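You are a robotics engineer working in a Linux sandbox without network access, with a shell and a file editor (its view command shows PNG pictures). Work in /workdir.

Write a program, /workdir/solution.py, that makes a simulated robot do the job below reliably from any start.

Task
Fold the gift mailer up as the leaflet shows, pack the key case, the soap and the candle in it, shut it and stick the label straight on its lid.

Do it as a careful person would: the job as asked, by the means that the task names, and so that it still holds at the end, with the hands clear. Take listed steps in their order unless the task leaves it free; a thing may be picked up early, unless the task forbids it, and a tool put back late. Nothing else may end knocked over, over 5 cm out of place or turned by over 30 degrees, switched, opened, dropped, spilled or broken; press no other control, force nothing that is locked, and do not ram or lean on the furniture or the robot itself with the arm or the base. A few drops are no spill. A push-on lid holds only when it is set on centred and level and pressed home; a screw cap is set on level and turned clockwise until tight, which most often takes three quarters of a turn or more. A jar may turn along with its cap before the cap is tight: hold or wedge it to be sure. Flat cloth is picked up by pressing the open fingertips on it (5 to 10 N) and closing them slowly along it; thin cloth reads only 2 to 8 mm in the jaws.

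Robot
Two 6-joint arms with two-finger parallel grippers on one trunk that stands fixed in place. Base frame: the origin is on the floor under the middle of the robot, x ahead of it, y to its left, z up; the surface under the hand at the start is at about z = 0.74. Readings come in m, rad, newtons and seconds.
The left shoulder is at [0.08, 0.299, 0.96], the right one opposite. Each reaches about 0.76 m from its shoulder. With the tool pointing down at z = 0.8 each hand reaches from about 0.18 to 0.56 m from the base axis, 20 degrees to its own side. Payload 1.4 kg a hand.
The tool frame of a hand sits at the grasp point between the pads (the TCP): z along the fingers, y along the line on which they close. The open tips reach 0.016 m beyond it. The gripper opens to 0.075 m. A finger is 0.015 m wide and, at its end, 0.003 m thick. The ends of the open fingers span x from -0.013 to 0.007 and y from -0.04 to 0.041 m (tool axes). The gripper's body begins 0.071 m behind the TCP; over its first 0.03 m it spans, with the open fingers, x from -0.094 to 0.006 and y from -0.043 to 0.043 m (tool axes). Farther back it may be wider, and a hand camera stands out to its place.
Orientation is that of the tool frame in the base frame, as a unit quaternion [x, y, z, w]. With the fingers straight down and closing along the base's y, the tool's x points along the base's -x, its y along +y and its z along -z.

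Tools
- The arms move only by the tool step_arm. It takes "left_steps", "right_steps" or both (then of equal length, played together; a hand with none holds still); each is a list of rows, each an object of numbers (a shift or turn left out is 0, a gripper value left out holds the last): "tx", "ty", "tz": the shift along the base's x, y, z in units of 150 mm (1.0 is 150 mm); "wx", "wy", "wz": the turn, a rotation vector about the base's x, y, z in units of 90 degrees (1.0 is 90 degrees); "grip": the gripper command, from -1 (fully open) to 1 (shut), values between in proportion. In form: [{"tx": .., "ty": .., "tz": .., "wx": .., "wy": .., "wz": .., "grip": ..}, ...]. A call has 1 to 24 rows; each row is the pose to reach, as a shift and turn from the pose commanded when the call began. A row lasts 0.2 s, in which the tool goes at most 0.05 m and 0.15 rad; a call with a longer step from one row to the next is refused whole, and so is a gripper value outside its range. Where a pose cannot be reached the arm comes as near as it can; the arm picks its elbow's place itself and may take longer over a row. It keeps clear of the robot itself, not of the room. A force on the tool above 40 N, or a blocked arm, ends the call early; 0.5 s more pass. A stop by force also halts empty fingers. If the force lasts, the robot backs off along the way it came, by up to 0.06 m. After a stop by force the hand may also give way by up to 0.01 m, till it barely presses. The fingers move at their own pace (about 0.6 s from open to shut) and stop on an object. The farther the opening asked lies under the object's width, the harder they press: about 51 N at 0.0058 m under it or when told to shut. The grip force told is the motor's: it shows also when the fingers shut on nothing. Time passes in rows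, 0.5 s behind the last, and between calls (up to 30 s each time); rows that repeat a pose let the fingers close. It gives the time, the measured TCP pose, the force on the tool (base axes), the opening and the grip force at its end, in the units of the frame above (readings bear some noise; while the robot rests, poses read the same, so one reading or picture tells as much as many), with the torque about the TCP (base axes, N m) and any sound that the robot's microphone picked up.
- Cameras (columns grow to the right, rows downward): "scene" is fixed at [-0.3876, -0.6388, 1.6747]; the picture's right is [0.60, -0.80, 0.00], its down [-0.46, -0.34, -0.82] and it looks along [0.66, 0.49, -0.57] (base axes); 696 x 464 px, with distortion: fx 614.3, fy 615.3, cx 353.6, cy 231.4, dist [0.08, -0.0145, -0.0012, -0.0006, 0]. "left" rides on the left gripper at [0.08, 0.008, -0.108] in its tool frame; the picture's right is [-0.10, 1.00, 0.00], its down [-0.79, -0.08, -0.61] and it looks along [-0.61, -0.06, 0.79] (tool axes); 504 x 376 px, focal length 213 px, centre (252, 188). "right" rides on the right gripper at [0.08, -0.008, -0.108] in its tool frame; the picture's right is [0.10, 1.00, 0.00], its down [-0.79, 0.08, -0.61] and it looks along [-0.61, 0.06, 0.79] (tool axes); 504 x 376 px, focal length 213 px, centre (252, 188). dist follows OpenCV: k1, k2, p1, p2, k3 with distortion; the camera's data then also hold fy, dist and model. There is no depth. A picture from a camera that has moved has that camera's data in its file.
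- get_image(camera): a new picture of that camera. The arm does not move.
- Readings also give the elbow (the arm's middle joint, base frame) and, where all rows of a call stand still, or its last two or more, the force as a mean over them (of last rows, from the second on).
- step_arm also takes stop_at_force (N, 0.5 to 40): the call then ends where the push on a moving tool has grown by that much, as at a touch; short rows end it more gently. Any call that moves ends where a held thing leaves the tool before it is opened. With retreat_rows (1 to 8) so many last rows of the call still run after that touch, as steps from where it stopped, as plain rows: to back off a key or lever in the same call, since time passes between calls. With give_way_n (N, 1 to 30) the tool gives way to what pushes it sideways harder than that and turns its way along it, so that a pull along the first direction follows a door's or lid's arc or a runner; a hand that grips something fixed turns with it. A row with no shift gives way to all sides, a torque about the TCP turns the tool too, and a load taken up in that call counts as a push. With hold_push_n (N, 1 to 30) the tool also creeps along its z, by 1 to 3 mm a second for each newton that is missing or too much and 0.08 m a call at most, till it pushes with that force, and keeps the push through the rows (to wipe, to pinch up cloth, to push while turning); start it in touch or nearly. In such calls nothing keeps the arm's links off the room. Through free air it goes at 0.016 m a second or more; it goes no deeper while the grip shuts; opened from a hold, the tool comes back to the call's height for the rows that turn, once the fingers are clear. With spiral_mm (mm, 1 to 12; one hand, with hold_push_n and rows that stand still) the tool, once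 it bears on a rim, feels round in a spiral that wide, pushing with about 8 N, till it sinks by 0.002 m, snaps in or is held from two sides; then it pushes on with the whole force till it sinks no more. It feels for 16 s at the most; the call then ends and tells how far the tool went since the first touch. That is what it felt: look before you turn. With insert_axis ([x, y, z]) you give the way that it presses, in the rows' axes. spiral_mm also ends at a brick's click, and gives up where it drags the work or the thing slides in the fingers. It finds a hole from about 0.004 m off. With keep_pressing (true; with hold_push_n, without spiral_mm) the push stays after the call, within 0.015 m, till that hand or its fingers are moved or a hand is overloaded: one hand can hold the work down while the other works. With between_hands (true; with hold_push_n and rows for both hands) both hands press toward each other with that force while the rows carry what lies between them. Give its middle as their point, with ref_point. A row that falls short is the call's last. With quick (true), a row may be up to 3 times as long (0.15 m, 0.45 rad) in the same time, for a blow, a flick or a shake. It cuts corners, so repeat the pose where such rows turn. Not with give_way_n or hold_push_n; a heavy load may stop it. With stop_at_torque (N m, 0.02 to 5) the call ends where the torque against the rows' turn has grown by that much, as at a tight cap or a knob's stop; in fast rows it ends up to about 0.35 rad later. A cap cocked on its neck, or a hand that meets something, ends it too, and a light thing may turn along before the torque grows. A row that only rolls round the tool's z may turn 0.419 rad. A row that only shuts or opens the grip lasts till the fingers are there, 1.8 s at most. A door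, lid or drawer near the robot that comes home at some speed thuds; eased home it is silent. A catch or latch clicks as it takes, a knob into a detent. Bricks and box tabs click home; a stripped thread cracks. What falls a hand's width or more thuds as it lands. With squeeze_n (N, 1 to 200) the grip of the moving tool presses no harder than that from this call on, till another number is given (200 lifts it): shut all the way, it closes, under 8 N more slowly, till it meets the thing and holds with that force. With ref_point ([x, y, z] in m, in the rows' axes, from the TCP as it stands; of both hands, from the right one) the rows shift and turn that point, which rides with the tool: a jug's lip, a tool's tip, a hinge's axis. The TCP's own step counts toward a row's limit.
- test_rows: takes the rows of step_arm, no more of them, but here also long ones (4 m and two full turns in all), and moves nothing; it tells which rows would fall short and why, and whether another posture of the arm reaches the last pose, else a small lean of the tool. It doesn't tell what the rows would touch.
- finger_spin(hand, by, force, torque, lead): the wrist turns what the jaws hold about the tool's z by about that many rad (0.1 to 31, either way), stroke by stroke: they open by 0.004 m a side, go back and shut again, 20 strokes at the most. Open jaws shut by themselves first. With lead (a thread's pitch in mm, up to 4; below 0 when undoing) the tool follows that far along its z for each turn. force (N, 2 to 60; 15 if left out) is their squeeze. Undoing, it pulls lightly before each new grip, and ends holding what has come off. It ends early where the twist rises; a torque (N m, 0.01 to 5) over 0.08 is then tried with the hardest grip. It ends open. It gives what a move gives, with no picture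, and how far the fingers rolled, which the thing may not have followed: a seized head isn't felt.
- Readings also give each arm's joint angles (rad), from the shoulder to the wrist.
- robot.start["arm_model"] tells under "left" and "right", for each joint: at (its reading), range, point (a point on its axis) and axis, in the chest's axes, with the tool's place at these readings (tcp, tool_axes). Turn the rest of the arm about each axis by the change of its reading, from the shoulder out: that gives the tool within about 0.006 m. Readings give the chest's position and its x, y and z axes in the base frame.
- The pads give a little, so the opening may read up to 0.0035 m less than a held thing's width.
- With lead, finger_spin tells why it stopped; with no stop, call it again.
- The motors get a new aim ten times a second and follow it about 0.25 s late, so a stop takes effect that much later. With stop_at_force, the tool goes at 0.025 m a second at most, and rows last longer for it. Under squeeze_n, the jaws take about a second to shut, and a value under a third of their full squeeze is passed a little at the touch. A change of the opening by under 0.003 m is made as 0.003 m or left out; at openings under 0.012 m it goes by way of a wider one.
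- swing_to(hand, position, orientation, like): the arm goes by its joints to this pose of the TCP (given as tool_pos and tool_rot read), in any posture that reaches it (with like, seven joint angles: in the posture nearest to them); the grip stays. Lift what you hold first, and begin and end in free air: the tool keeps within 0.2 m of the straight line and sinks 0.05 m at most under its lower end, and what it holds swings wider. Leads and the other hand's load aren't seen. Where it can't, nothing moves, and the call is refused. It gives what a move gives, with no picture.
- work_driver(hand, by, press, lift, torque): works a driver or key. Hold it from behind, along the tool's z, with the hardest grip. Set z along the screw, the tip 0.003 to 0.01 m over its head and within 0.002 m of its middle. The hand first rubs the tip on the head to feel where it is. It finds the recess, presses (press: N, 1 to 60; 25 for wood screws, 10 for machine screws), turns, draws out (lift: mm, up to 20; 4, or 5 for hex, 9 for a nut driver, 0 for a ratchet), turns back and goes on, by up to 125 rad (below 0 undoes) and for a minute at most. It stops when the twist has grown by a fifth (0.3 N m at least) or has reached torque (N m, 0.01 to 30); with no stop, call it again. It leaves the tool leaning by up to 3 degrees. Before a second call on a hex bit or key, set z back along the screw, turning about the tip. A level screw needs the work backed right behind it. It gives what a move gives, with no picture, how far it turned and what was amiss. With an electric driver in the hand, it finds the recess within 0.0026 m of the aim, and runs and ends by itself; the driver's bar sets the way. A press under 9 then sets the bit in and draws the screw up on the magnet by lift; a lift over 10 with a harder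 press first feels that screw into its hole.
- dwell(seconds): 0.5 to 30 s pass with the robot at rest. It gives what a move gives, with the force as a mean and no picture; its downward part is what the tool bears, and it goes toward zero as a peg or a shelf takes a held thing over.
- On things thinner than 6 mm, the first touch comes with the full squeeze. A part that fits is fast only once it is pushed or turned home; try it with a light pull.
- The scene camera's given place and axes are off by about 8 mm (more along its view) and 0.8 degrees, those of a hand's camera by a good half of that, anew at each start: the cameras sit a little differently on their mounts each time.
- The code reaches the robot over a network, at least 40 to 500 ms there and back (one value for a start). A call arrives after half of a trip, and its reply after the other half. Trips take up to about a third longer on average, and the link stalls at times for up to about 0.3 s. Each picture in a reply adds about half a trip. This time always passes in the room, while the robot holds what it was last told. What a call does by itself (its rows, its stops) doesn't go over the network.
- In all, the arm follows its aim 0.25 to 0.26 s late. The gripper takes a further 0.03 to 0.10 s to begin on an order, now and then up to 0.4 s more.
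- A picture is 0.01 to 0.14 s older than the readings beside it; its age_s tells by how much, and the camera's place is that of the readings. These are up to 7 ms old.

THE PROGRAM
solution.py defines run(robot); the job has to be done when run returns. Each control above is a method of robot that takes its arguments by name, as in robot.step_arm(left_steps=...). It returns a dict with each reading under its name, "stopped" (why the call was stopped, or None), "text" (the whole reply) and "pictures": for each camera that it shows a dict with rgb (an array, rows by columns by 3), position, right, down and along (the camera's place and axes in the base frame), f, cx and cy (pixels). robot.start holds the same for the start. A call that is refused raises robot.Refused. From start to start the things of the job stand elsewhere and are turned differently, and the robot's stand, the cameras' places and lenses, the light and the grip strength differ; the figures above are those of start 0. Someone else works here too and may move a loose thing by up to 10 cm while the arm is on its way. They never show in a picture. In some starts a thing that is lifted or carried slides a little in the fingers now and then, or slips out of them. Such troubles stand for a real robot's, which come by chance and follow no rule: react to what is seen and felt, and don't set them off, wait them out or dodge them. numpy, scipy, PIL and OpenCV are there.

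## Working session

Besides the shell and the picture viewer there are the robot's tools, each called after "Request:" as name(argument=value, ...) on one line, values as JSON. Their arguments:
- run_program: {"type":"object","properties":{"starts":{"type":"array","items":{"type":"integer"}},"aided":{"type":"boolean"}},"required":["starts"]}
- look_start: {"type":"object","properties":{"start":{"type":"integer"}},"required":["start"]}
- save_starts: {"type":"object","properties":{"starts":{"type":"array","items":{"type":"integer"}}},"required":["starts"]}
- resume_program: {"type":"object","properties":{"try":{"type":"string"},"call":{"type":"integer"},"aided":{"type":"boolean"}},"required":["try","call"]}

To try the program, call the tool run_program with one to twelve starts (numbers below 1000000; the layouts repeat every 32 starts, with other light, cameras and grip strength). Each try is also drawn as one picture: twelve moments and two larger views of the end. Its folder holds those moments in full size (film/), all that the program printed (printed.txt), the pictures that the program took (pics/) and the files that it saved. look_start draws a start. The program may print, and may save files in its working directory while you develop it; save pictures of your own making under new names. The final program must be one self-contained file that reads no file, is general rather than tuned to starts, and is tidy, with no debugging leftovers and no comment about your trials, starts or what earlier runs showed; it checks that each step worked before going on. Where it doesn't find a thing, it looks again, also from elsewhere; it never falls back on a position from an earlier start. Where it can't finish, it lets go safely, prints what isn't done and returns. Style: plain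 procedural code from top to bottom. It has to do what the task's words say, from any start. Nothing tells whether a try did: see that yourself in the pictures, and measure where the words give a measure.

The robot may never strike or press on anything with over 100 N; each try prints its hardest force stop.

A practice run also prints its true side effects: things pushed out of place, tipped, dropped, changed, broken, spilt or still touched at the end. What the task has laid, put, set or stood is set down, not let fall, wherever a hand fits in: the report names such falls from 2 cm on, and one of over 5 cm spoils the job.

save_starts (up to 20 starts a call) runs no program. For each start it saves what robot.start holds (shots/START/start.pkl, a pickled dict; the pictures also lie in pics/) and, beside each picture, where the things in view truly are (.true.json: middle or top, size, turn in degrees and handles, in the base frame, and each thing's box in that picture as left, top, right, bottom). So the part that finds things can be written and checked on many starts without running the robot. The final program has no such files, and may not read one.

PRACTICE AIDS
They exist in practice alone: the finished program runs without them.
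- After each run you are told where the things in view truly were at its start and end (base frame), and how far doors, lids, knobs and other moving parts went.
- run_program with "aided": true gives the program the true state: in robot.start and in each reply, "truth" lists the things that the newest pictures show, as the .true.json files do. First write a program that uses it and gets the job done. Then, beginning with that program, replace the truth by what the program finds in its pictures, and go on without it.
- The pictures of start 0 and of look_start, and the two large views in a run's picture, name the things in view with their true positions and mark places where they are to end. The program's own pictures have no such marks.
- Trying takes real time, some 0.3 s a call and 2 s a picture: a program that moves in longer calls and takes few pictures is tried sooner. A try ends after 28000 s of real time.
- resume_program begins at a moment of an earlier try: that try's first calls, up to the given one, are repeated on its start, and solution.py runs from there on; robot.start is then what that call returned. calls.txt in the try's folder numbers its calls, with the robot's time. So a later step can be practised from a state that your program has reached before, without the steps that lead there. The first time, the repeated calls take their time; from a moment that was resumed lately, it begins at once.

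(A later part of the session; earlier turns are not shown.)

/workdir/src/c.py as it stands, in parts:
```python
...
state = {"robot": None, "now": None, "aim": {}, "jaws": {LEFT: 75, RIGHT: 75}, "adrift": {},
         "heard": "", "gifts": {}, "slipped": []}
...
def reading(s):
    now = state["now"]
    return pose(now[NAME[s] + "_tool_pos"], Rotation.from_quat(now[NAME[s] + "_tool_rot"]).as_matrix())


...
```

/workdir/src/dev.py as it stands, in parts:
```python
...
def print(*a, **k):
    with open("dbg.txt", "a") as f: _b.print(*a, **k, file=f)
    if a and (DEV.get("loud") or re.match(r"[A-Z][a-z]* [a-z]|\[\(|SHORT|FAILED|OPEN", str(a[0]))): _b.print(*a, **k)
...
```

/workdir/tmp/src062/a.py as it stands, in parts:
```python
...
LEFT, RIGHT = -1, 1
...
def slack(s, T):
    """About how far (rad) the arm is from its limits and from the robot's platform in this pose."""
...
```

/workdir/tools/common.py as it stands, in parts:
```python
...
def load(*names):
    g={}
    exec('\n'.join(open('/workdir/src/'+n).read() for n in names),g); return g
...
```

```bash
cd /workdir; cat src/h.py; cat tools/dry.py tools/stubs.py; cat tmp/s2.py
```

```text
# ---------------------------------------------------------------- the label

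FEEDER_HEIGHT = 75
LABEL_PLACE = offset(19.5, 0, 71.5)
PINCHED = 24
# How white the label's parts are, as half width, near end, far end (mm) and share: paper, address, bar code, heading.
LABEL_PRINT = ((30, -45, 27.5, 1), (25, -2, 20, 0.8), (22, -38, -20, 0.6), (26, 32, 41, 0.4))


def see_label(pic, L, span, turn, least=0.65, hidden=0):
    """The pose of the label in the plane of L, within span (mm) and turn (degrees) of it, or None.  Its near end may be hidden."""
    paper, C = cv2.GaussianBlur(pic["rgb"][..., ::2].min(2).astype(np.float32), (0, 0), 0.7), camera(pic)
    for cell, span, turns in ((2.5, span, np.arange(-turn, turn + 1, 5)), (0.7, 4, np.arange(-4, 4.1, 0.8))):
        n, m, cut = int(55 / cell), int(span / cell), int(hidden / cell)
        x, y = cell * np.mgrid[-n:n + 1, -n:n + 1]
        looks, scores = np.zeros(x.shape, np.float32), []
        for half, near, far, white in LABEL_PRINT:
            looks += np.clip(0.5 + np.min([half - abs(x), y - near, far - y], 0) / (cell + 1), 0, 1) * (white - looks)
        x, y = cell / 1000 * np.mgrid[-n - m:n + m + 1, -n - m:n + m + 1]
        for deg in turns:
            seen = sample(paper, project(pic, C, apply(L @ about((0, 0, 0), EZ, deg), np.dstack([x, y, 0 * x]))), np.median(paper))
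            seen += 0.5 * np.sin(1e3 * x)
            scores.append(cv2.matchTemplate(seen[:, cut:], looks[:, cut:], cv2.TM_CCOEFF_NORMED))
        k, i, j = np.unravel_index(np.argmax(scores), np.shape(scores))
        L = L @ about((0, 0, 0), EZ, turns[k]) @ offset(cell * (i - m), cell * (j - m), 0)
    pic["score"] = np.max(scores)  #D
    return L if np.max(scores) > least else None


def find_label():
    """Look for the label on its feeder, from more and more places."""
    for view in ((0.41, -0.33, 6, 0), None, (0.3, -0.33, -12, 0), (0.52, -0.33, 10, 0), (0.45, -0.3, 5, 75), (0.45, -0.36, 5, -75)):
        if view:
            travel(RIGHT, pointing((*view[:2], 0.98), 0, *view[2:]), jaws=75)
        L = see_label(picture(RIGHT if view else "scene"), raised(on_table(0.42, -0.33, -90), FEEDER_HEIGHT), 240, 50, 0.8)
        if L is not None:
            state["label"] = L
            print("label", view, "%.2f %.2f" % (*L[:2, 3],))  #D
            return
    raise Trouble("the label is not to be seen")


def label_jaws(L, y, z, gap, slope, side, lean):
    """The right hand with its pads sloping down toward the label, and its lower fingertip y mm from the label's near end."""
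    return L @ hand(RIGHT, (0, y - 45, z), 90 - 90 * side, lean, side * (90 - slope), (1, side * gap / 2, 16)), gap


def label_way(slope, side, lean):
    """The hand's way to a view of the label, under its free end, up into a pinch and off the feeder."""
    (sn, cs), gap = sincos(slope), min(75, 22 / sincos(slope)[1])
    way = [label_jaws(state["label"], *step, slope, side, lean) for step in (
        (25, 50, 75), (-8, 25, gap), (-6, -11 * sn - 2, gap), (11 * cs, -11 * sn - 2, gap), (15, 3, gap), (17, 5, 0), (25, 45, 0), (35, 95, 0))]
    return [(way[0][0] @ offset(-40, 0, 0), 75)] + way[1:]


def take_label():
    """Pinch the end of the label that stands out from its feeder, and peel it off.  Gives how the hand is turned to it."""
    options = [(slope, side, lean) for slope in (55, 45, 65, 72, 77) for side in (1, -1) for lean in (0, 15, -15, -30)]
    for _ in range(5):
        stance = max(options, key=lambda o: min(0.12, *[slack(RIGHT, T) for T, _ in label_way(*o)]) - abs(o[2]) / 500)
        view = label_way(*stance)[0][0]
        travel(RIGHT, raised(view, 40), view, jaws=75)
        L = see_label(picture(RIGHT), state["label"], 30, 10)
        print(stance, L is not None and np.round(1000 * untwist(inv(state["label"]) @ L)[:2]), end=" ")  #D
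        if L is None:
            find_label()
            continue
        state["label"] = L
        _, above, before, under, up, pinch, *off = label_way(*stance)
        go(RIGHT, above, before, step=12)
        settle(RIGHT, before[0])
        go(RIGHT, under, up, step=3)
        go(RIGHT, pinch, step=1.6)
        set_jaws(RIGHT, 0)
        lt("pinch", L)  #D
        go(RIGHT, *off, step=6)
        if see_label(picture("scene"), L, 8, 5, 0.8) is None:
            return stance[1:]
    raise Trouble("the label could not be taken off its feeder")


def over_label():
    return box() @ hand(LEFT, (-35, 60, 150), 0, 22)


def turn_box():
    """Push the shut mailer out and round, so that it faces the right arm."""
    for _ in range(4):
        B, turn, far = box(), -58 - yaw_of(box()), 1000 * (0.44 - box()[0, 3])
        if abs(turn) < 12 and far < 20:
            return
        far = max(far, 25)
        x = np.clip(190 * turn / far, -65, 65)

        def push(x, y, z):
            return B @ hand(RIGHT, (x, y, z), 0, 10, 14)
        travel(RIGHT, push(x, -75, 130), jaws=0)
        go(RIGHT, push(x, -70, 30), step=20)
        go(RIGHT, push(x - 0.15 * far, 1.2 * far - 58, 30), step=8)
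        go(RIGHT, push(x, 1.2 * far - 80, 30), push(x, 1.2 * far - 85, 130))
        expect_box(B @ offset(-0.25 * far, 0.9 * far, 0) @ about((0, 0, 0), EZ, x * far / 190), 20, 15)
        travel(RIGHT, away(RIGHT))
        find_box("scene", LEFT, RIGHT)
        tell("turned %.3f %.3f %.0f" % (*box()[:2, 3], yaw_of(box())))  #D
    raise Trouble("the mailer could not be turned toward the label")


def hanging(T, side, lean):
    """The plane of a label that droops from the pads of a hand at T."""
    return T @ inv(label_jaws(np.eye(4), PINCHED, 0, 0, 0, side, lean)[0]) @ about((0, PINCHED - 45, 0), -EX, 7)


def lay_label(side, lean):
    """Lay the label on the lid, far end first, and hold it down with a finger while the other hand lets go."""
    place, error = box() @ LABEL_PLACE, np.eye(4)

    def at(chord, z=0, back=0, gap=0):
        sn, cs = sincos(chord)
        return label_jaws(place @ inv(error), 90 - (90 - PINCHED) * cs - back, (90 - PINCHED) * sn + z, gap, 30, side, lean)
    travel(LEFT, over_label(), jaws=75)
    find_box("scene", LEFT)
    place = box() @ LABEL_PLACE
    travel(RIGHT, at(37, 70, 30)[0])
    go(RIGHT, at(37, 12))
    settle(RIGHT, at(37, 12)[0])
    pic = picture(LEFT)
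    fit_box(pic)
    place, L = box() @ LABEL_PLACE, hanging(where(RIGHT), side, lean)
    seen = see_label(pic, L, 15, 10, 0.55, 38)
    print("hover %.2f" % pic["score"], seen is not None and np.round(untwist(inv(L) @ seen) * np.repeat([1000, 57.3], 3))[[0, 1, 5]], end=" ")  #D
    if seen is None:
        return False
    error = inv(L) @ seen
    go(RIGHT, at(37, 6))
    settle(RIGHT, at(37, 6)[0])
    go(RIGHT, *[at(chord) for chord in (37, 30, 22, 14, 6, 3)], step=3)
    settle(RIGHT, at(3)[0])
    go(LEFT, (dab(0, 30, 30), 0))
    for y in (30, 12):
        go(LEFT, dab(0, y, 8), dab(0, y, 3), step=10)
        feel_down(LEFT, 12)
    go(RIGHT, at(3, 0, 0, 12), at(3, 0, 45, 12), step=2)
    go(RIGHT, shifted(aimed(RIGHT), 70, 0, 30))
    travel(RIGHT, away(RIGHT))
    return True


def dab(x, y, z):
    return box() @ LABEL_PLACE @ hand(LEFT, (x, y, z), 0, 30)


def press_label():
    """Dab the label down all over, from its middle outward, as deep as the finger presses now."""
    depth = 1000 * apply(inv(box() @ LABEL_PLACE), tip(aimed(LEFT)))[2]
    places = [(x, y) for y in (0, -13, -26, -39, 13, 26, 39) for x in (0, -22, 22)]
    go(LEFT, raised(aimed(LEFT), 12), *[dab(x, y, depth + z) for x, y in places for z in (12, 0, 0, 12)], step=14)
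    go(LEFT, dab(0, 30, 30), (over_label(), 75))


def stick_label():
    turn_box()
    for _ in range(3):
        if lay_label(*take_label()):
            break
    else:
        raise Trouble("the label is not in the fingers")
    press_label()
    find_box("scene", LEFT)
    L = see_label(picture(LEFT), box() @ LABEL_PLACE, 25, 15)
    if L is None:
        raise Trouble("the label is not to be seen on the lid")
    miss, askew = distance(box() @ LABEL_PLACE, L)
    print("seen %.0f %.0f" % (1000 * miss, np.degrees(askew)), end=" "); lt("end", box() @ LABEL_PLACE)  #D
    if miss > 0.01 or askew > 0.1:
        raise Trouble("the label does not sit straight in its place")
"""dry.py [layouts...]: run solution.py's probe on a kinematic stand-in, and report reach and clearance."""
import os; os.environ.update(OMP_NUM_THREADS="1",OPENBLAS_NUM_THREADS="1")
import sys; sys.path.insert(0,'/workdir/tools')
import body, common, numpy as np, inspect, io, contextlib, pickle, os, collections
from scipy.spatial.transform import Rotation as Rot
BOX=float(os.environ.get('BOX',0));FING=os.environ.get('FING');SRC=open('/workdir/solution.py').read();src=SRC.split('\n')
TH=pickle.load(open('/workdir/tmp/TH.pkl','rb'))
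FOOT=[.64,.68,.76,.73,.68,.735,.66,.73,.70,.72,.73,.80,.78,.78,.78,.645,.735,.80,.735,.71,.755,.66,.715,.70,.78,.645,.765,.76,.765,.765,.665,.785]
REP=collections.defaultdict(list)
def one(N):
    g={};exec(compile(SRC,'solution.py','exec'),g);S=g['state'];t=TH[N];A,inv=g['apply'],g['inv']
    LAB=g['raised'](g['on_table'](*t['label']['centre'][:2],t['label']['yaw']),75);F=inv(LAB@g['offset'](0,26,-37.5))
    def say(kind,val,note=''): REP[(line(),kind)].append((val,N,note))
    def now():
        r={'stopped':None,'text':'','truth':[],'time':0}
        for s,T in S['aim'].items():
            h=g['NAME'][s];r.update({h+'_tool_pos':T[:3,3],h+'_tool_rot':Rot.from_matrix(T[:3,:3]).as_quat(),h+'_opening':max(S['jaws'][s]/1000,0.002),h+'_wrist_force':np.zeros(3)})
        return r
    def line():
        f=sys._getframe()
        while f.f_code.co_filename!='solution.py' or f.f_code.co_name in('play','move','go','travel','set_jaws','settle','feel_down','steer','look','expect_held','expect_standing'): f=f.f_back
        return f.f_lineno
    def room(tag,P):
        d=1000*np.linalg.norm(np.maximum(0,abs(A(F,P))-(0.06,0.059,0.0375)),axis=1).min()
        if d<20 and 'label' not in src[line()-1] and not S.get('at label'): say(tag+' feeder',d)
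        k=abs(P[:,1]-0.03)<0.25
        if k.any():
            d=1000*(FOOT[N]+0.35*(P[k,2]-0.74)-P[k,0]).min()
            if d<15: say(tag+' leaflet',d)
    def play(paths,**o):
        S['heard']+='click'
        for s,p in paths.items():
            sl=[body.slack(s,T) for T,_ in p];k=int(np.argmin(sl))
            if sl[k]<0.06: say(f'{s} slack',sl[k],body.reach(s,p[k][0]))
            for a,b in zip([S['aim'][s]]+[k[0] for k in p],[k[0] for k in p]):
                d,a=g['distance'](a,b)
                if d>0.05 or a>0.15: say('LONG ROW',-max(d/0.05,a/0.15));break
        n=len(next(iter(paths.values())));best=(999,);body.belief.update(g['belief'])
        for i in sorted({*range(0,n,3),n-1}):
            T={s:paths[s][i] if s in paths else (S['aim'][s],S['jaws'][s]) for s in(-1,1)}
            C={s:body.cloud(s,g['true_tool'](s,g['inverse'](s,T[s][0])),round(T[s][1]/1000,2)) for s in T}
            if np.linalg.norm(T[-1][0][:3,3]-T[1][0][:3,3])<0.4: best=min(best,body.vs_hand(*C.values()))
            for s in paths:
                room(str(s),np.vstack(list(C[s].values())))
                if BOX:
                    for k,v in body.vs_box(C[s],g['bends'](),BOX).items():
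                        if k[:3]!='tip' and (k[:2] not in('f+','f-') or FING): say(f'{s}{k}',v)
        if best[0]<25: say('hands',*best)
        for s,p in paths.items(): S['aim'][s],S['jaws'][s]=p[-1]
        S['now']=now()
    def look(*a):
        T=np.array(list(g['panel_poses'](g['bends']()).values()))[g['RIM_PANEL']]
        room('card',A(g['box'](),np.einsum('nij,nj->ni',T[:,:3,:2],g['RIM'][:,:2])+T[:,:3,3]));return True
    class R:
        start=None;Refused=KeyError
        def dwell(s,**k): return now()
        def swing_to(s,**k): return now()
    g.update(play=play,Spy=lambda r:r)
    def see_gift(pic,name,c,span,floor=0):
        G=S['gifts'].get(name);return G if G is not None else g['on_table'](*t[name]['centre'][:2],t[name]['yaw'])
    g['see_gift']=see_gift;g['see_label']=lambda pic,L,span,*a,**k:LAB if span>100 else L if span>8 else None
    for n in 'lt gt picture save tell ang brief align'.split(): g[n]=lambda *a,**k:{'score':1}
    for n in 'holds_gift card_in fit_box fit_blank'.split(): g[n]=lambda *a,**k:True
    g['find_box']=g['look']=g['find_blank']=look
    r0=g['restore'];tl=g['take_label']
    def restore(robot):
        r0(robot);S['now']=now();S.setdefault('leaflet',FOOT[N])
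    def begin(robot):
        S['robot']=robot;S['aim']={s:g['parked'](s) for s in(-1,1)};S['now']=now()
    def survey():
        g['expect_box'](common.true_flat(list(t.values())),1,1);S['leaflet']=FOOT[N];S['table edge']=A(g['box'](),g['RIM'][:,:3]*(1,1,0))[:,0].min()
    def take_label():
        S['at label']=1;r=tl();S['at label']=0;return r
    g.update(restore=restore,begin=begin,survey=survey,take_label=take_label)
    g["true_state"]=lambda:(None,{})
    exec(open('/workdir/tools/stubs.py').read(),g)
    try:
        with contextlib.redirect_stdout(io.StringIO()): g['run'].inner(R())
    except Exception as e:
        import traceback;REP[([f.lineno for f in traceback.extract_tb(e.__traceback__) if f.filename=='solution.py' and f.name not in('play','move','go','travel','command_for','<listcomp>')][-1],'EXC')].append((0,N,repr(e)[:90]))
def job(N): REP.clear();one(N);return dict(REP)
if __name__=='__main__':
    import multiprocessing as mp
    Ns=[int(a) for a in sys.argv[1:]] or range(32);ALL=collections.defaultdict(list)
    for r in mp.Pool(2).map(job,Ns,1):
        for k,v in r.items(): ALL[k]+=v
    for (l,kind),v in sorted(ALL.items()):
        v.sort();L=list(dict.fromkeys(k[1] for k in v));print(l,kind,'%.2f'%v[0][0],v[0][2],L[:6],len(L),'|',src[l-1].strip()[:70])
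    print('dry done')
DEV["tf"]["tuck"]=120
def turn_blank():
    if off_goal(spot(box()), heading(box()), 0): expect_box(on_table(0.36,0.04,-90),1,1)
_fw=fold_wing
def fold_wing(s):
    expect_bend("lid",0,1);expect_bend("back",88,1);expect_box(on_table(*box()[:2,3],yaw_of(box())),1,1);_fw(s)
_op=opening
def opening(s):
    import sys; return 6 if sys._getframe(1).f_code.co_name=="fold_wing" else _op(s)

ear_stands=lambda *a:True

class Trouble2(Exception): pass
def _run(robot):
    begin(robot)
    for f in (make_room, fold_box, pack_gifts, shut_box, stick_label): f()
wall_stands=lambda *a:True
import sys; sys.path.insert(0,'/workdir/tools')
from body import *
np.set_printoptions(precision=2,suppress=True,linewidth=200)
for run in ('062_start2','062_start3','062_start12','062_start14','062_start0','062_start1'):
    L,M,n0=pickle.load(open(f'/workdir/runs/{run}/log.pkl','rb'))
    k=next(i for i,e in enumerate(L) if e[0]=='dwell')
    for i in range(k,k+6):
        r=L[i][1];state['now']=r
        if 'left_tool_pos' in r and L[i][0]!='get_image': print(run[4:],i+1,L[i][0][:4],reading(LEFT)[:3,3],ik(LEFT,reading(LEFT)),'%.2f'%slack(LEFT,reading(LEFT)))
```

```bash
cd /workdir; cat tools/body.py | head -80; cat > tmp/s2.py <<'E'
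import sys; sys.path.insert(0,'/workdir/tools')
from body import *
np.set_printoptions(precision=2,suppress=True,linewidth=200)
for run in sys.argv[1:]:
    L,M,n0=pickle.load(open(f'/workdir/runs/{run}/log.pkl','rb'))
    k=next(i for i,e in enumerate(L) if e[0]=='dwell')
    for i in (k,k+1,k+2,k+4):
        if i>=len(L): break
        r=L[i][1];state['now']=r
        if 'left_tool_pos' in r and L[i][0]!='get_image': print(run[4:],i+1,L[i][0][:4],reading(LEFT)[:3,3],reading(LEFT)[:3,2],ik(LEFT,reading(LEFT)),'%.2f'%slack(LEFT,reading(LEFT)),'|',reading(RIGHT)[:3,3],ik(RIGHT,reading(RIGHT)),'%.2f'%slack(RIGHT,reading(RIGHT)))
E
python3 tmp/s2.py 062_start2 062_start3 062_start0 063_start34 063_start37 063_start40
```

```text
import sys; sys.path.insert(0,'/workdir/tools')
from common import *
from scipy.spatial import ConvexHull, cKDTree
G=load('a.py','b.py','c.py'); globals().update({k:v for k,v in G.items() if not k.startswith('__')}); ik=inverse
def boxp(x,y,z): return np.array([(a,b,c) for a in x for b in y for c in z],float)
def cyl(a,b,r,n=12):
    a,b=np.array(a,float),np.array(b,float);d=(b-a)/np.linalg.norm(b-a);u=np.cross(d,[.3,.5,.8]);u/=np.linalg.norm(u);v=np.cross(d,u)
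    return np.array([p+r*(np.cos(t)*u+np.sin(t)*v) for p in(a,b) for t in np.arange(n)*2*np.pi/n])
def hand_parts(opening):
    o=opening*500;P={}
    sec=[(16,-5,6,2.5,2.5),(3.5,-19,7,3,4),(-18,-36,6.5,4,10),(-32,-60,6,5,16),(-42,-94,6,6,19),(-58,-94,6,8,22)]
    for s in(1,-1):
        for i,(a,b) in enumerate(zip(sec,sec[1:])):
            P[f'finger{s}_{i}']=np.array([p for z,x0,x1,t0,t1 in(a,b) for p in((x0,s*o,z),(x1,s*o,z),(x0,s*(o+t0),z),(x1,s*(o+t1),z))])
    P['rail']=boxp((-94,6),(-43,43),(-58,-90));P['motor']=cyl((-44,0,-90),(-44,0,-145),29)
    P['wrist']=cyl((-44,0,-145),(-44,0,-195),30)
    P['stalk']=cyl((-20,0,-120),(85,0,-121),6);P['camera']=boxp((76,100),(-16,16),(-104,-130))
    return {k:v/1000 for k,v in P.items()}
def arm_parts(hand,T,opening):
    P={k:apply(T,v) for k,v in hand_parts(opening).items()}
    q=ik(hand,T)
    if q is not None:
        _,J,A=forward(hand,q);w=apply(T,[-0.044,0,-0.1663])
        a5=A[4]*-hand;P['j5']=cyl(w+a5*0.03,w+a5*0.09,0.033);P['j4']=cyl(J[3]-A[3]*0.035,J[3]+A[3]*0.035,0.032);P['l4']=cyl(J[3],w+a5*0.05,0.024)
        up=np.cross(J[3]-J[2],A[3]);P['fore']=cyl(J[2]+(J[3]-J[2])*0.2+0.045*up/np.linalg.norm(up),J[3],0.03);P['upper']=cyl(J[1],J[2],0.034)
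    return P
def draw(im,p,C,parts,col=(0,255,255),sc=1):
    for v in parts.values():
        if (apply(inv(C),v)[:,2]<0.02).any(): continue
        uv=G['project'](p,C,v)*sc+(sc-1)/2
        cv2.polylines(im,[cv2.convexHull((uv*8).astype(np.int32))],True,col,1,cv2.LINE_AA,3)
def surface(v,step):
    H=ConvexHull(v,qhull_options='QJ');out=[]
    for a,b,c in v[H.simplices]:
        n=int(max(np.linalg.norm(b-a),np.linalg.norm(c-a))/step)+1
        i,j=np.meshgrid(np.arange(n+1),np.arange(n+1));k=i+j<=n
        out.append(a+np.outer(i[k]/n,b-a)+np.outer(j[k]/n,c-a))
    out=np.vstack(out);return out[np.unique(np.round(out/step*1.3).astype(int),axis=0,return_index=True)[1]]
_c={};TILT=[np.eye(4)]
def cloud(hand,T,opening):
    key=round(opening,3)
    if key not in _c:
        _c[key]={}
        for k,v in hand_parts(opening).items():
            n={'finger1':'f+','finger-1':'f-'}.get(k.split('_')[0],k)
            if k.endswith('_0'): n='tip'+n[1]
            _c[key][n]=np.vstack([_c[key].get(n,np.zeros((0,3))),surface(v,0.0015 if k.endswith('_0') else 0.003 if n[0]=='f' else 0.006)])
    out={k:apply(T,v) for k,v in _c[key].items()}
    for k,v in arm_parts(hand,T,opening).items():
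        if k in('j5','j4','l4','fore'):
            a,b=v[:12],v[12:];out[k]=np.vstack([a+(b-a)*t for t in np.linspace(0,1,int(np.linalg.norm(b[0]-a[0])/0.01)+2)]+[a*0.5+a.mean(0)*0.5,b*0.5+b.mean(0)*0.5])
    return out
def poly_dist(xy,poly):
    a=np.array(poly)/1000;d=np.roll(a,-1,0)-a;r=xy[:,None]-a
    t=np.clip((r*d).sum(2)/(d*d).sum(1),0,1);D=np.linalg.norm(r-t[...,None]*d,axis=2).min(1)
    return np.where((d[:,0]*r[...,1]-d[:,1]*r[...,0]>=0).all(1),0,D)
def vs_box(cl,folds,limit=8):
    B=box();out={}
    names=np.concatenate([[k]*len(v) for k,v in cl.items()]);pts=np.vstack(list(cl.values()))
    for n,T in G['panel_poses'](folds).items():
        v=apply(inv(B@T),pts);k=np.abs(v[:,2]-0.0014)<limit/1000+0.002
        if not k.any(): continue
        d=np.hypot(poly_dist(v[k,:2],G['PANELS'][n][2]),np.maximum(0,np.abs(v[k,2]-0.0014)-0.0013))*1000
        for part in set(names[k][d<limit]): out[f'{part}/{n}']=round(float(d[names[k]==part].min()),0)
    for k,v in cl.items():
        z=(v[:,2].min()-0.74)*1000
        if z<limit and not k.startswith('tip') and not(k[0]=='f' and k[1] in'+-' and z>2): out[k+'/table']=round(z)
    return out
def vs_hand(a,b):
    nb=np.concatenate([[k]*len(v) for k,v in b.items()]);t=cKDTree(np.vstack(list(b.values())));best=(999,'')
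    for k,v in a.items():
        d,i=t.query(v,distance_upper_bound=0.08)
        if d.min()*1000<best[0]: best=(round(d.min()*1000),k+'/'+nb[i[d.argmin()]])
    return best
def reach(hand,T):
    q=ik(hand,T)
    if q is None: return 'UNREACH'
    m=np.minimum(q-G['Q_LOW'],G['Q_HIGH']-q);w=apply(T,[-0.044,0,-0.1663])
    return ('' if m.min()>0.12 else f'J{m.argmin()+1}:{m.min():.2f} ')+('' if q[2]>0.45 else f'straight{q[2]:.2f} ')+('' if w[0]>0.215 else f'wrist x={w[0]:.3f}')
def setbox(B): belief['x'][:48]=0; expect_box(B,1,1,False)
start2 134 dwel [0.34 0.04 1.03] [ 0.69 -0.4  -0.61] [ 0.93 -0.17  2.04  0.4   1.9  -0.61] 0.18 | [ 0.4  -0.1   0.97] [ 0.11  0.11  2.3  -0.07  0.18 -1.5 ] 0.14
start2 135 step [0.5  0.15 1.03] [ 0.16 -0.82 -0.55] [0.04 0.67 1.01 1.14 0.62 0.1 ] 0.40 | [ 0.41 -0.11  0.97] [ 0.11  0.11  2.3  -0.11  0.21 -1.5 ] 0.18
start2 136 step [0.51 0.13 1.05] [ 0.17 -0.79 -0.59] [ 0.09  0.72  0.79  1.25  0.69 -0.1 ] 0.28 | [ 0.41 -0.11  0.97] [ 0.11  0.11  2.3  -0.12  0.23 -1.49] 0.20
start2 138 step [0.22 0.44 1.  ] [-0.04 -0.03 -1.  ] [-0.66 -0.02  1.79  1.42  1.57 -0.33] 0.11 | [ 0.41 -0.1   0.98] [ 0.12  0.11  2.3  -0.13  0.2  -1.51] 0.17
start3 112 dwel [0.34 0.03 1.05] [ 0.73 -0.37 -0.58] [ 1.   -0.14  1.96  0.43  1.99 -0.62] 0.11 | [ 0.41 -0.1   0.98] [ 0.13  0.12  2.26 -0.07  0.21 -1.58] 0.17
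start3 113 step [0.49 0.15 1.04] [ 0.25 -0.79 -0.56] [0.05 0.52 1.18 0.98 0.68 0.1 ] 0.55 | [ 0.42 -0.1   0.98] [ 0.13  0.12  2.27 -0.12  0.24 -1.54] 0.20
start3 114 step [0.5  0.13 1.06] [ 0.25 -0.75 -0.61] [ 0.11  0.58  0.95  1.12  0.77 -0.11] 0.42 | [ 0.42 -0.1   0.98] [ 0.13  0.12  2.27 -0.12  0.25 -1.55] 0.22
start3 116 step [0.48 0.19 1.11] [ 0.26 -0.75 -0.6 ] [-0.02  0.6   0.69  1.47  0.71 -0.27] 0.07 | [ 0.42 -0.1   0.98] [ 0.14  0.13  2.26 -0.13  0.24 -1.56] 0.20
start0 92 dwel [0.32 0.02 1.07] [ 0.73 -0.45 -0.51] [ 1.04 -0.23  2.02  0.38  1.99 -0.45] -0.05 | [ 0.4  -0.1   0.98] [ 0.11  0.12  2.28 -0.03  0.16 -1.58] 0.12
start0 93 step [0.48 0.15 1.05] [ 0.28 -0.79 -0.54] [0.02 0.41 1.31 0.91 0.67 0.22] 0.63 | [ 0.41 -0.1   0.98] [ 0.11  0.11  2.28 -0.09  0.18 -1.56] 0.14
start0 94 step [0.48 0.14 1.08] [ 0.31 -0.75 -0.58] [0.09 0.41 1.17 0.98 0.76 0.03] 0.55 | [ 0.41 -0.1   0.98] [ 0.11  0.12  2.28 -0.08  0.18 -1.57] 0.14
start0 96 step [0.46 0.2  1.12] [ 0.31 -0.75 -0.58] [-0.05  0.43  0.92  1.35  0.7  -0.15] 0.19 | [ 0.41 -0.1   0.98] [ 0.11  0.11  2.29 -0.11  0.18 -1.56] 0.15
start34 166 dwel [0.34 0.04 1.04] [ 0.69 -0.35 -0.63] [ 0.97 -0.15  1.97  0.5   1.95 -0.55] 0.14 | [ 0.4  -0.11  0.97] [ 0.1   0.12  2.27  0.05  0.17 -1.62] 0.14
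start34 167 step [0.49 0.15 1.04] [ 0.21 -0.8  -0.56] [0.02 0.54 1.18 1.05 0.65 0.16] 0.49 | [ 0.41 -0.11  0.98] [ 0.1   0.12  2.26  0.    0.2  -1.6 ] 0.16
start34 168 step [0.49 0.14 1.06] [ 0.21 -0.76 -0.61] [ 0.08  0.59  0.96  1.18  0.73 -0.05] 0.36 | [ 0.41 -0.11  0.97] [ 0.1   0.12  2.26  0.    0.21 -1.6 ] 0.18
start34 170 step [0.21 0.45 0.99] [-0.04 -0.03 -1.  ] [-0.69 -0.02  1.8   1.41  1.57 -0.34] 0.12 | [ 0.41 -0.11  0.98] [ 0.11  0.12  2.27 -0.01  0.19 -1.6 ] 0.16
start37 106 dwel [0.35 0.03 1.05] [ 0.75 -0.35 -0.56] [ 0.97 -0.12  1.97  0.38  2.01 -0.52] 0.20 | [ 0.42 -0.1   0.98] [ 0.14  0.1   2.3  -0.12  0.27 -1.62] 0.24
start37 107 step [0.51 0.14 1.02] [ 0.18 -0.8  -0.57] [0.05 0.7  0.98 1.1  0.66 0.18] 0.44 | [ 0.43 -0.1   0.98] [ 0.14  0.1   2.3  -0.17  0.31 -1.6 ] 0.28
start37 108 step [0.52 0.13 1.04] [ 0.18 -0.77 -0.62] [ 0.11  0.8   0.67  1.26  0.74 -0.04] 0.27 | [ 0.43 -0.1   0.98] [ 0.14  0.1   2.29 -0.17  0.31 -1.61] 0.28
start37 110 step [0.52 0.15 1.06] [ 0.18 -0.78 -0.6 ] [ 0.05  0.87  0.46  1.46  0.7  -0.11] 0.07 | [ 0.42 -0.13  0.96] [ 0.05  0.22  2.15  0.33  0.17 -2.03] 0.02
start40 186 dwel [0.34 0.03 1.05] [ 0.73 -0.37 -0.58] [ 0.99 -0.15  1.96  0.46  1.99 -0.44] 0.12 | [ 0.41 -0.1   0.98] [ 0.12  0.12  2.28 -0.05  0.19 -1.66] 0.16
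start40 187 step [0.49 0.15 1.04] [ 0.24 -0.78 -0.57] [0.03 0.53 1.16 1.01 0.68 0.25] 0.52 | [ 0.42 -0.11  0.98] [ 0.11  0.12  2.28 -0.09  0.22 -1.64] 0.18
start40 188 step [0.5  0.14 1.06] [ 0.24 -0.75 -0.62] [0.09 0.6  0.92 1.16 0.76 0.04] 0.38 | [ 0.42 -0.11  0.98] [ 0.11  0.12  2.27 -0.08  0.23 -1.64] 0.20
start40 190 step [0.22 0.45 1.  ] [-0.01  0.03 -1.  ] [-0.68 -0.04  1.8   1.37  1.6  -0.24] 0.17 | [ 0.42 -0.1   0.99] [ 0.12  0.12  2.28 -0.1   0.21 -1.65] 0.18
```

```bash
cd /workdir; for s in 37 41 38; do echo == $s; cat runs/063_start$s/dbg.txt | cut -c1-260 | head -40; done
```

```text
== 37
7 leaflet 0.720 survey [-0 -0 -0|-0 0 -0] 
label (0.41, -0.33, 6, 0) 0.50 -0.42
can 52 key 47 soa 46 is 0.41 -0.11 -89 flap 2.1 NOFIT 86 NOFIT 87 lifted [2 -3 -15|0 5 -1] 
wall 2.4 NOFIT 92 NOFIT 93 handed [2 -3 0|-0 -0 -1] 
NOFIT 97 book [5 -2 -2|-3 0 -1] 
wing 2.1 <-7 97? 29> NOFIT 111 creased [1 1 -3|-2 0 -1] fr=-4 ba=80/77 li=-4 lbe=-29
laid [0 -1 0|0 0 -0] fr=87 rbe=-16 ba=76 li=-4
MARK laid 123
<172> <172> 19@98 20@100 ears [1 -0 0|-0 -0 -0] fr=87 rbe=-16 ba=93 lbe=97 lfe=97
<91 45 11> <90 90 64> STOP 150 stopped in row 9 (left hand):  STOP 151 stopped in row 1 (left hand):  <90 70 106> <90 69 110> <85 84> <90 71 109> <84 84> <90 71 109> <84 84> No click yet
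NOFIT 190 NOFIT 191 OPEN [0 0 1|-1 -0 -0] fr=83 rbe=-17 ba=84/95 lfe=88 li=65/90
<84 48 65> <88 69 88> STOP 205 stopped in row 9 (left hand):  <90 70 106> HEARD click <90 80 101> <85 85> rolled [2 0 -0|1 -0 -0] fr=86 rbe=-17 ba=89/93 lfe=90 lo=90 lt=92
MARK rolled 225
slid [0 -0 1|1 0 0] fr=86 ba=89/92 lbe=90 lfe=90 li=88 lo=90 lt=92
<172> <169> 21@98 18@100 ears [1 0 1|1 -0 0] fr=86 rbe=95 rfe=97 ba=89/92 lbe=89 lfe=90 li=88 lo=90 lt=92
<90 48 11> <90 99 55> STOP 260 stopped in row 8 (right hand): <90 70 108> HEARD click <90 80 100> <88 89?> rolled [2 -0 1|1 -0 -0] fr=89/85 rfe=90 ri=85/90 rt=94/90 ba=89 lfe=89 li=88 lo=90 lt=92
MARK rolled2 277
slid [1 -2 0|1 -0 -0] fr=89/85 rfe=90 ri=85/90 rt=94/90 ba=89 lfe=89 li=88 lo=90 lt=91
key 47 STOP 294 stopped in row 14 (left hand): HEARD thud packed False {tip -14 228 -127 z8 tilt 0 } key 47 key 47 packed True {tip 16 -3 -125 z11 tilt 0 box -7 -0 1} soa 46 packed True {tip 22 -11 -106 z28 tilt 0 box 2 2 1} can 52 NOFIT 368 packed True {tip 2
slid [-1 1 2|3 0 0] fr=89/86 ri=86/90 rt=94/89 ba=89 li=-3 lbe=89 li=89 lo=90 lt=91
<172 -2 89?> 5.3 pinched [2 1 1|1 -0 -0] fr=89/86 ri=86/90 ro=90 rt=93/89 ba=90 lt=90 rw=172
<172 -2 90?> 5.8999999999999995 MARK wings 411
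<90 2 115> <42 115 103 104> <57 112 103 103> <65 107 103 103> <59 108> <92 88> shut [2 1 0|-0 0 0] fr=89 ri=87/90 ro=90 rt=93/89 li=92 li=90 lw=102 lo=90 lt=90 rw=103
MARK shut 449
turned 0.433 0.062 -63 [?] fr=89 ri=87/90 ro=90 rt=93/89 ba=91 li=92 li=90 lw=102 lo=90 lt=90 rw=103 tu=88
(55, 1, 0) [-3.  4.] pinch (array([ 1.,  6., 12.]), 0, 0, [0.815, 0.84]) [  1. -24.  10.] [-3. -0.  6.]
hover 0.79 [-8.  7.  1.] seen 3 2 end (array([ 5.,  1., -1.]), 0, 3, [0.808, 0.812]) [ 157. -160.  128.] [ 0.  0. -0.]
The mailer is folded, packed, shut and labelled.
== 41
7 leaflet 0.724 survey [-0 0 -0|0 0 0] 
label None 0.30 -0.36
soa 45 key 48 can 52 is 0.36 0.01 -92 flap 2.0 lifted [-2 -0 -3|-0 -0 0] 
wall 2.6 NOFIT 98 handed [-2 -2 -0|-0 -0 0] 
book [-2 0 0|-0 0 0] 
wing 2.0 <-5 97? 29> creased [-3 -0 1|-0 0 0] fr=-4 li=-3 lbe=-36/-40
laid [-2 -3 1|0 1 0] fr=86 ba=79 li=-3 rbe=-18
MARK laid 129
<172> <172> 15@100 16@100 ears [-2 -2 1|-0 0 0] lfe=97 fr=85 ba=93 rbe=-18
<92 48 11> <90 92 65> STOP 157 stopped in row 8 (left hand):  <90 69 108> <90 69 111> <84 85> <90 69 111> <83 85> <90 69 111> <82 85> NOFIT 187 NOFIT 188 OPEN [-3 1 1|-0 0 -0] lfe=95/90 fr=83 ba=85/95 rbe=-18
NOFIT 190 NOFIT 191 <87 49 66> <89 69 88> STOP 203 stopped in row 8 (left hand):  <90 69 108> HEARD click <90 84 96> <84 88> rolled [-2 -1 0|1 0 0] lfe=90 lt=92 fr=86 ba=89/93 rbe=-18
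MARK rolled 223
slid [-2 -1 1|2 0 0] lfe=90 li=88 lo=90 lt=92 fr=86 ba=89/92 lbe=90
<172> <172> 16@100 12@104 ears [-2 -0 2|2 0 0] lfe=90 li=88 lo=90 lt=92 rfe=97 fr=86 ba=89 lbe=90
<90 47 10> <90 99 56> <90 72 101> <90 78 102> <87 89?> <90 79 102> <87 89?> <90 79 101> <87 89?> HEARD click rolled [-2 -1 2|2 0 0] lfe=89 li=88 lo=90 lt=91 rfe=90 ri=85/90 fr=89/85 ba=89
MARK rolled2 283
slid [-1 -3 0|0 -0 -1] lfe=89 li=88 lo=90 lt=91 rfe=90 ri=85/90 fr=89/85 ba=89
key 47 packed True {tip 17 4 -125 z11 tilt 0 box -8 3 1} soa 45 packed True {tip 22 -3 -108 z28 tilt 0 box -1 1 0} can 52 packed True {tip 20 -3 -90 z46 tilt 0 box -3 -2 -45} MARK packed 353
slid [-4 1 3|3 0 1] li=89 lo=90 lt=90 ri=86/89 ro=90 rt=94/89 fr=89/85 ba=89
<172 -2 89?> 6.0 pinched [-3 0 1|0 -0 1] lt=90 ri=86 ro=90 rt=93/89 fr=89/85 ba=90 rw=172
<172 -0 90?> 5.6 MARK wings 381
<90 4 115> <44 113 103 104> <58 112 103 103> <68 106 102 103> <64 106> <92 88> shut [-2 -0 0|-0 0 0] li=90 lo=90 lt=89 ri=87 ro=90 rt=92/89 fr=89 li=92 lw=102 rw=103
MARK shut 419
turned 0.431 0.058 -59 [-4 2 0|0 -0 0] li=90 lo=90 lt=89 rfe=90 ri=87 ro=90 rt=92/89 fr=89 ba=91 li=92 lw=102 rw=103 tu=88
(72, 1, 0) [ 4. -3.] pinch (array([-5., 11., 14.]), 1, 0, [0.815, 0.844]) [  0. -20.   8.] [ 2. -0.  2.]
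hover 0.77 [-3.  4.  1.] seen 0 2 end (array([-3.,  4., -1.]), 0, 3, [0.808, 0.812]) [ 150. -166.  129.] [ 0.  0. -1.]
The mailer is folded, packed, shut and labelled.
== 38
7 leaflet 0.664 survey [-0 0 -0|0 0 0] 
label None 0.29 -0.25
can 52 soa 45 key 47 is 0.35 0.10 -124 L 0 -198,47 25: lag25 is 0.33 0.08 -105 miss 18 -6
L 0 -155,52 20: lag26 is 0.30 0.08 -88 miss 5 -3
R 90 155,-52 10: lag22 is 0.32 0.07 -81 miss 6 -3
SHORT 126  row 12 (row 12: the arm would meet the robot's body; short by 0.004 m and 
Stopped because the robot refused a move (row 1 steps farther than a row can; nothing moved).  Not done: folding the mailer, packing the gifts, shutting the lid, sticking the label on.
[('fold_box', 1339), ('take_blank', 1066), ('take_flap', 1017), ('go', 649)] 126
SHORT 127  row 1 (row 1: the arm would meet the robot's body; short by 0.02 m and 0.0
The left hand could not be drawn back: an arm cannot get to where it is needed.
```

```bash
cd /workdir; for d in runs/062_start*; do echo == $d; grep -h "rolled \[" $d/printed.txt | head -1 | cut -c1-200; done; for s in 43 45 47; do echo == $s; grep -h "rolled \[" runs/063_start$s/dbg.txt | cut -c1-220; done; diff tmp/src062/e.py src/e.py
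```

```text
== runs/062_start0
<92 44 11> <90 87 67> STOP 138 stopped in row 8 (left hand):  <90 70 107> <90 76 104> <81 85> <90 76 104> <81 85> <90 77 104> <81 85> HEARD click rolled [5 3 2|3 -0 -1] fr=86 lfe=90 li=98/93 ba=89/93 
== runs/062_start1
<91 45 11> <90 93 61> STOP 241 stopped in row 8 (left hand):  <90 70 107> HEARD click <90 80 100> <83 88> rolled [-0 1 1|1 -0 -0] fr=86 ba=89/94 li=-2/-6 rbe=-20/-28 lfe=90
== runs/062_start12
<92 46 11> <90 88 67> STOP 225 stopped in row 8 (left hand):  <90 69 109> HEARD click <90 80 101> <82 85> rolled [2 5 1|2 0 -0] li=-2 ba=89/94 lt=91/87 rbe=-19/-30 lfe=90 fr=86
== runs/062_start14
<91 45 11> <90 89 65> STOP 171 stopped in row 7 (left hand):  <90 70 107> HEARD click <90 80 100> <82 86> rolled [0 -1 1|2 -0 0] rbe=-19/-38 fr=86 ba=89/93 lfe=89 li=-4
== runs/062_start16
== runs/062_start2
== runs/062_start22
<92 44 11> <90 92 62> STOP 162 stopped in row 8 (left hand):  <90 70 108> HEARD click <90 80 100> <83 88> rolled [-1 -2 1|2 -0 0] fr=86 ba=89/94 lfe=90 rbe=-18/-35
== runs/062_start25
<92 41 11> <90 92 63> STOP 157 stopped in row 8 (left hand):  <90 69 108> HEARD click <90 80 100> <83 86> rolled [0 -0 1|1 -0 -0] fr=86 lfe=90 ba=89/93 rbe=-18/-36 li=-2/-5 li=85/93
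== runs/062_start3
<91 47 11> <90 93 62> <90 70 105> <90 70 106> <84 85> <90 75 105> <83 85> <90 79 101> <83 85> HEARD click rolled [-2 1 -0|0 0 0] lfe=90 lt=94/87 fr=87 ba=89/94 rbe=-18/-30
== runs/062_start4
<92 44 11> <90 93 64> STOP 167 stopped in row 7 (left hand):  <90 69 109> HEARD click <90 80 100> <84 85> rolled [2 -1 1|2 -0 -0] lfe=89 li=85/93 fr=86 ba=89/93 li=-1/-5 rbe=-18/-35
== runs/062_start7
<92 42 11> <90 88 65> STOP 147 stopped in row 8 (left hand):  <90 69 107> HEARD click <90 80 100> <82 88> rolled [-2 -4 1|2 0 -0] lfe=89 fr=86 ba=89/94 rbe=-18/-33 li=-0/-5
== runs/062_start8
== 43
<91 48 11> <90 97 59> STOP 181 stopped in row 8 (left hand):  <90 79 101> HEARD click <90 80 100> <85 88> rolled [-1 8 0|0 0 0] lfe=90 fr=86 ba=89/93 lt=94/90 rbe=-18/-30 li=-2/-6
<91 48 11> <90 99 54> <90 70 104> <90 70 106> <88 89?> <90 71 109> <88 89?> <90 72 108> <88 89?> HEARD click rolled [0 6 1|1 -0 0] lfe=90 li=86/90 ri=88 fr=89 ba=89 lo=90 lt=94/90 rfe=90 li=-2
== 45
<91 53 11> <90 96 60> STOP 175 stopped in row 8 (left hand):  <90 70 107> <90 69 109> <85 88> HEARD click <90 84 96> <85 88> rolled [-2 -3 -0|1 0 0] fr=86 ba=89/93 li=-4/-7 lfe=90 rbe=-20
<90 46 11> <90 99 57> STOP 238 stopped in row 8 (right hand): <90 70 106> HEARD click <90 80 101> <89 89?> rolled [-1 -3 0|1 -0 0] lbe=90 li=86/90 lo=90 lt=93/89 rfe=90 fr=89/86 ba=89 li=-4 lfe=90
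== 47
<91 44 11> <90 94 59> <90 71 103> <90 70 106> <85 85> HEARD click <90 82 98> <85 87> rolled [2 -2 0|1 0 0] fr=86 lfe=90 li=85/90 ba=89/93 li=-1/-4 rbe=-18/-32
<90 46 11> <90 99 54> STOP 211 stopped in row 8 (right hand): <90 69 109> <90 69 109> <88 89?> HEARD click <90 81 99> <88 89?> rolled [3 -4 0|1 -0 -1] fr=89/85 lfe=90 li=86/90 lo=90 lt=94/90 ba=89 rfe=90 ri=86/90
92c92,93
<     go(s, (raised(T, 12), 0), T)
---
>     travel(s, raised(T, 22))
>     go(s, (raised(T, 18), 0), T)
97a99,104
> def wall_stands(pic, s):
>     """Whether the table shows right beside a side wall, where that would hang if it had sprung open."""
>     points = apply(box(), [(s * x, y, 0.045) for x in (0.118, 0.123, 0.128) for y in (-0.03, -0.015, 0, 0.015, 0.03)])
>     return np.mean(sample(pic["teal"], project(pic, camera(pic), points), 0) > 0.12) < 0.4
> 
> 
100c107
<     B, H, word = box(), where(-s), NAME[s]
---
>     B, word = box(), NAME[s]
111,112c118,119
<     move({s: [jaws(200, 45, 50, 22, 0, 5), jaws(184, 72, 50, 30, 0)], -s: [lifted(25, (rest + 80) / 2), raised(H, 4)]}, step=10, turn=3)
<     settle(-s, raised(H, 4))
---
>     move({s: [jaws(200, 45, 50, 22, 0, 5), jaws(184, 72, 50, 30, 0)], -s: [lifted(25, (rest + 80) / 2), lifted(4, 89)]}, step=10, turn=3)
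>     settle(-s, raised(lifted(0, 89), 4))
114,115c121,122
<     go(s, jaws(150, 92, 50, 30, 0), jaws(160, 60, 50, 32, 55), step=12)
<     go(s, jaws(140, 50, 50, 35, 60), jaws(91, 50, 50, 35, 60), step=8)
---
>     go(s, jaws(150, 92, 50, 30, 0), jaws(160, 55, 50, 32, 55), step=12)
>     go(s, jaws(140, 42, 50, 35, 60), jaws(115, 44, 50, 35, 60), jaws(91, 50, 50, 35, 60), step=8)
136,142c143,165
<     if "click" not in state["heard"]:
<         raise Trouble(f"the tab of the {word} wall does not click home")
<     for part, deg, spread in (("outer", 89.7, 0.4), ("top", 87, 1), ("inner", 93, 1), ("front ear", 90, 1), ("back ear", 90, 1)):
<         expect_bend(f"{word} {part}", deg, spread)
<     expect_standing(-s)
<     inspect(s)
<     tell("rolled")  #D
---
> 
> 
> def fold_side(s, loose):
>     fold_ears(s, loose)
>     for _ in range(3):
>         roll_side(s, loose)
>         for part, deg, spread in (("outer", 89.7, 0.4), ("top", 90, 1), ("inner", 90, 1), ("front ear", 90, 1), ("back ear", 90, 1)):
>             expect_bend(f"{NAME[s]} {part}", deg, spread)
>         expect_standing(-s)
>         stands = wall_stands(inspect(s), s)
>         if stands and "click" not in state["heard"]:
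>             print("No click yet")  #D
>             press_top(s, 85)
>             stands = wall_stands(inspect(s), s)
>         if stands:
>             tell("rolled")  #D
>             return
>         tell("OPEN")  #D
>         for part, deg, spread in (("outer", 45, 15), ("top", 40, 15), ("inner", 60, 15)):
>             expect_bend(f"{NAME[s]} {part}", deg, spread)
>         expect_standing(-s)
>         inspect(s)
>     raise Trouble(f"the {NAME[s]} wall springs open")
189,190c212
<     fold_ears(LEFT, True)
<     roll_side(LEFT, True)
---
>     fold_side(LEFT, True)
193,194c215
<     fold_ears(RIGHT, False)
<     roll_side(RIGHT, False)
---
>     fold_side(RIGHT, False)
```

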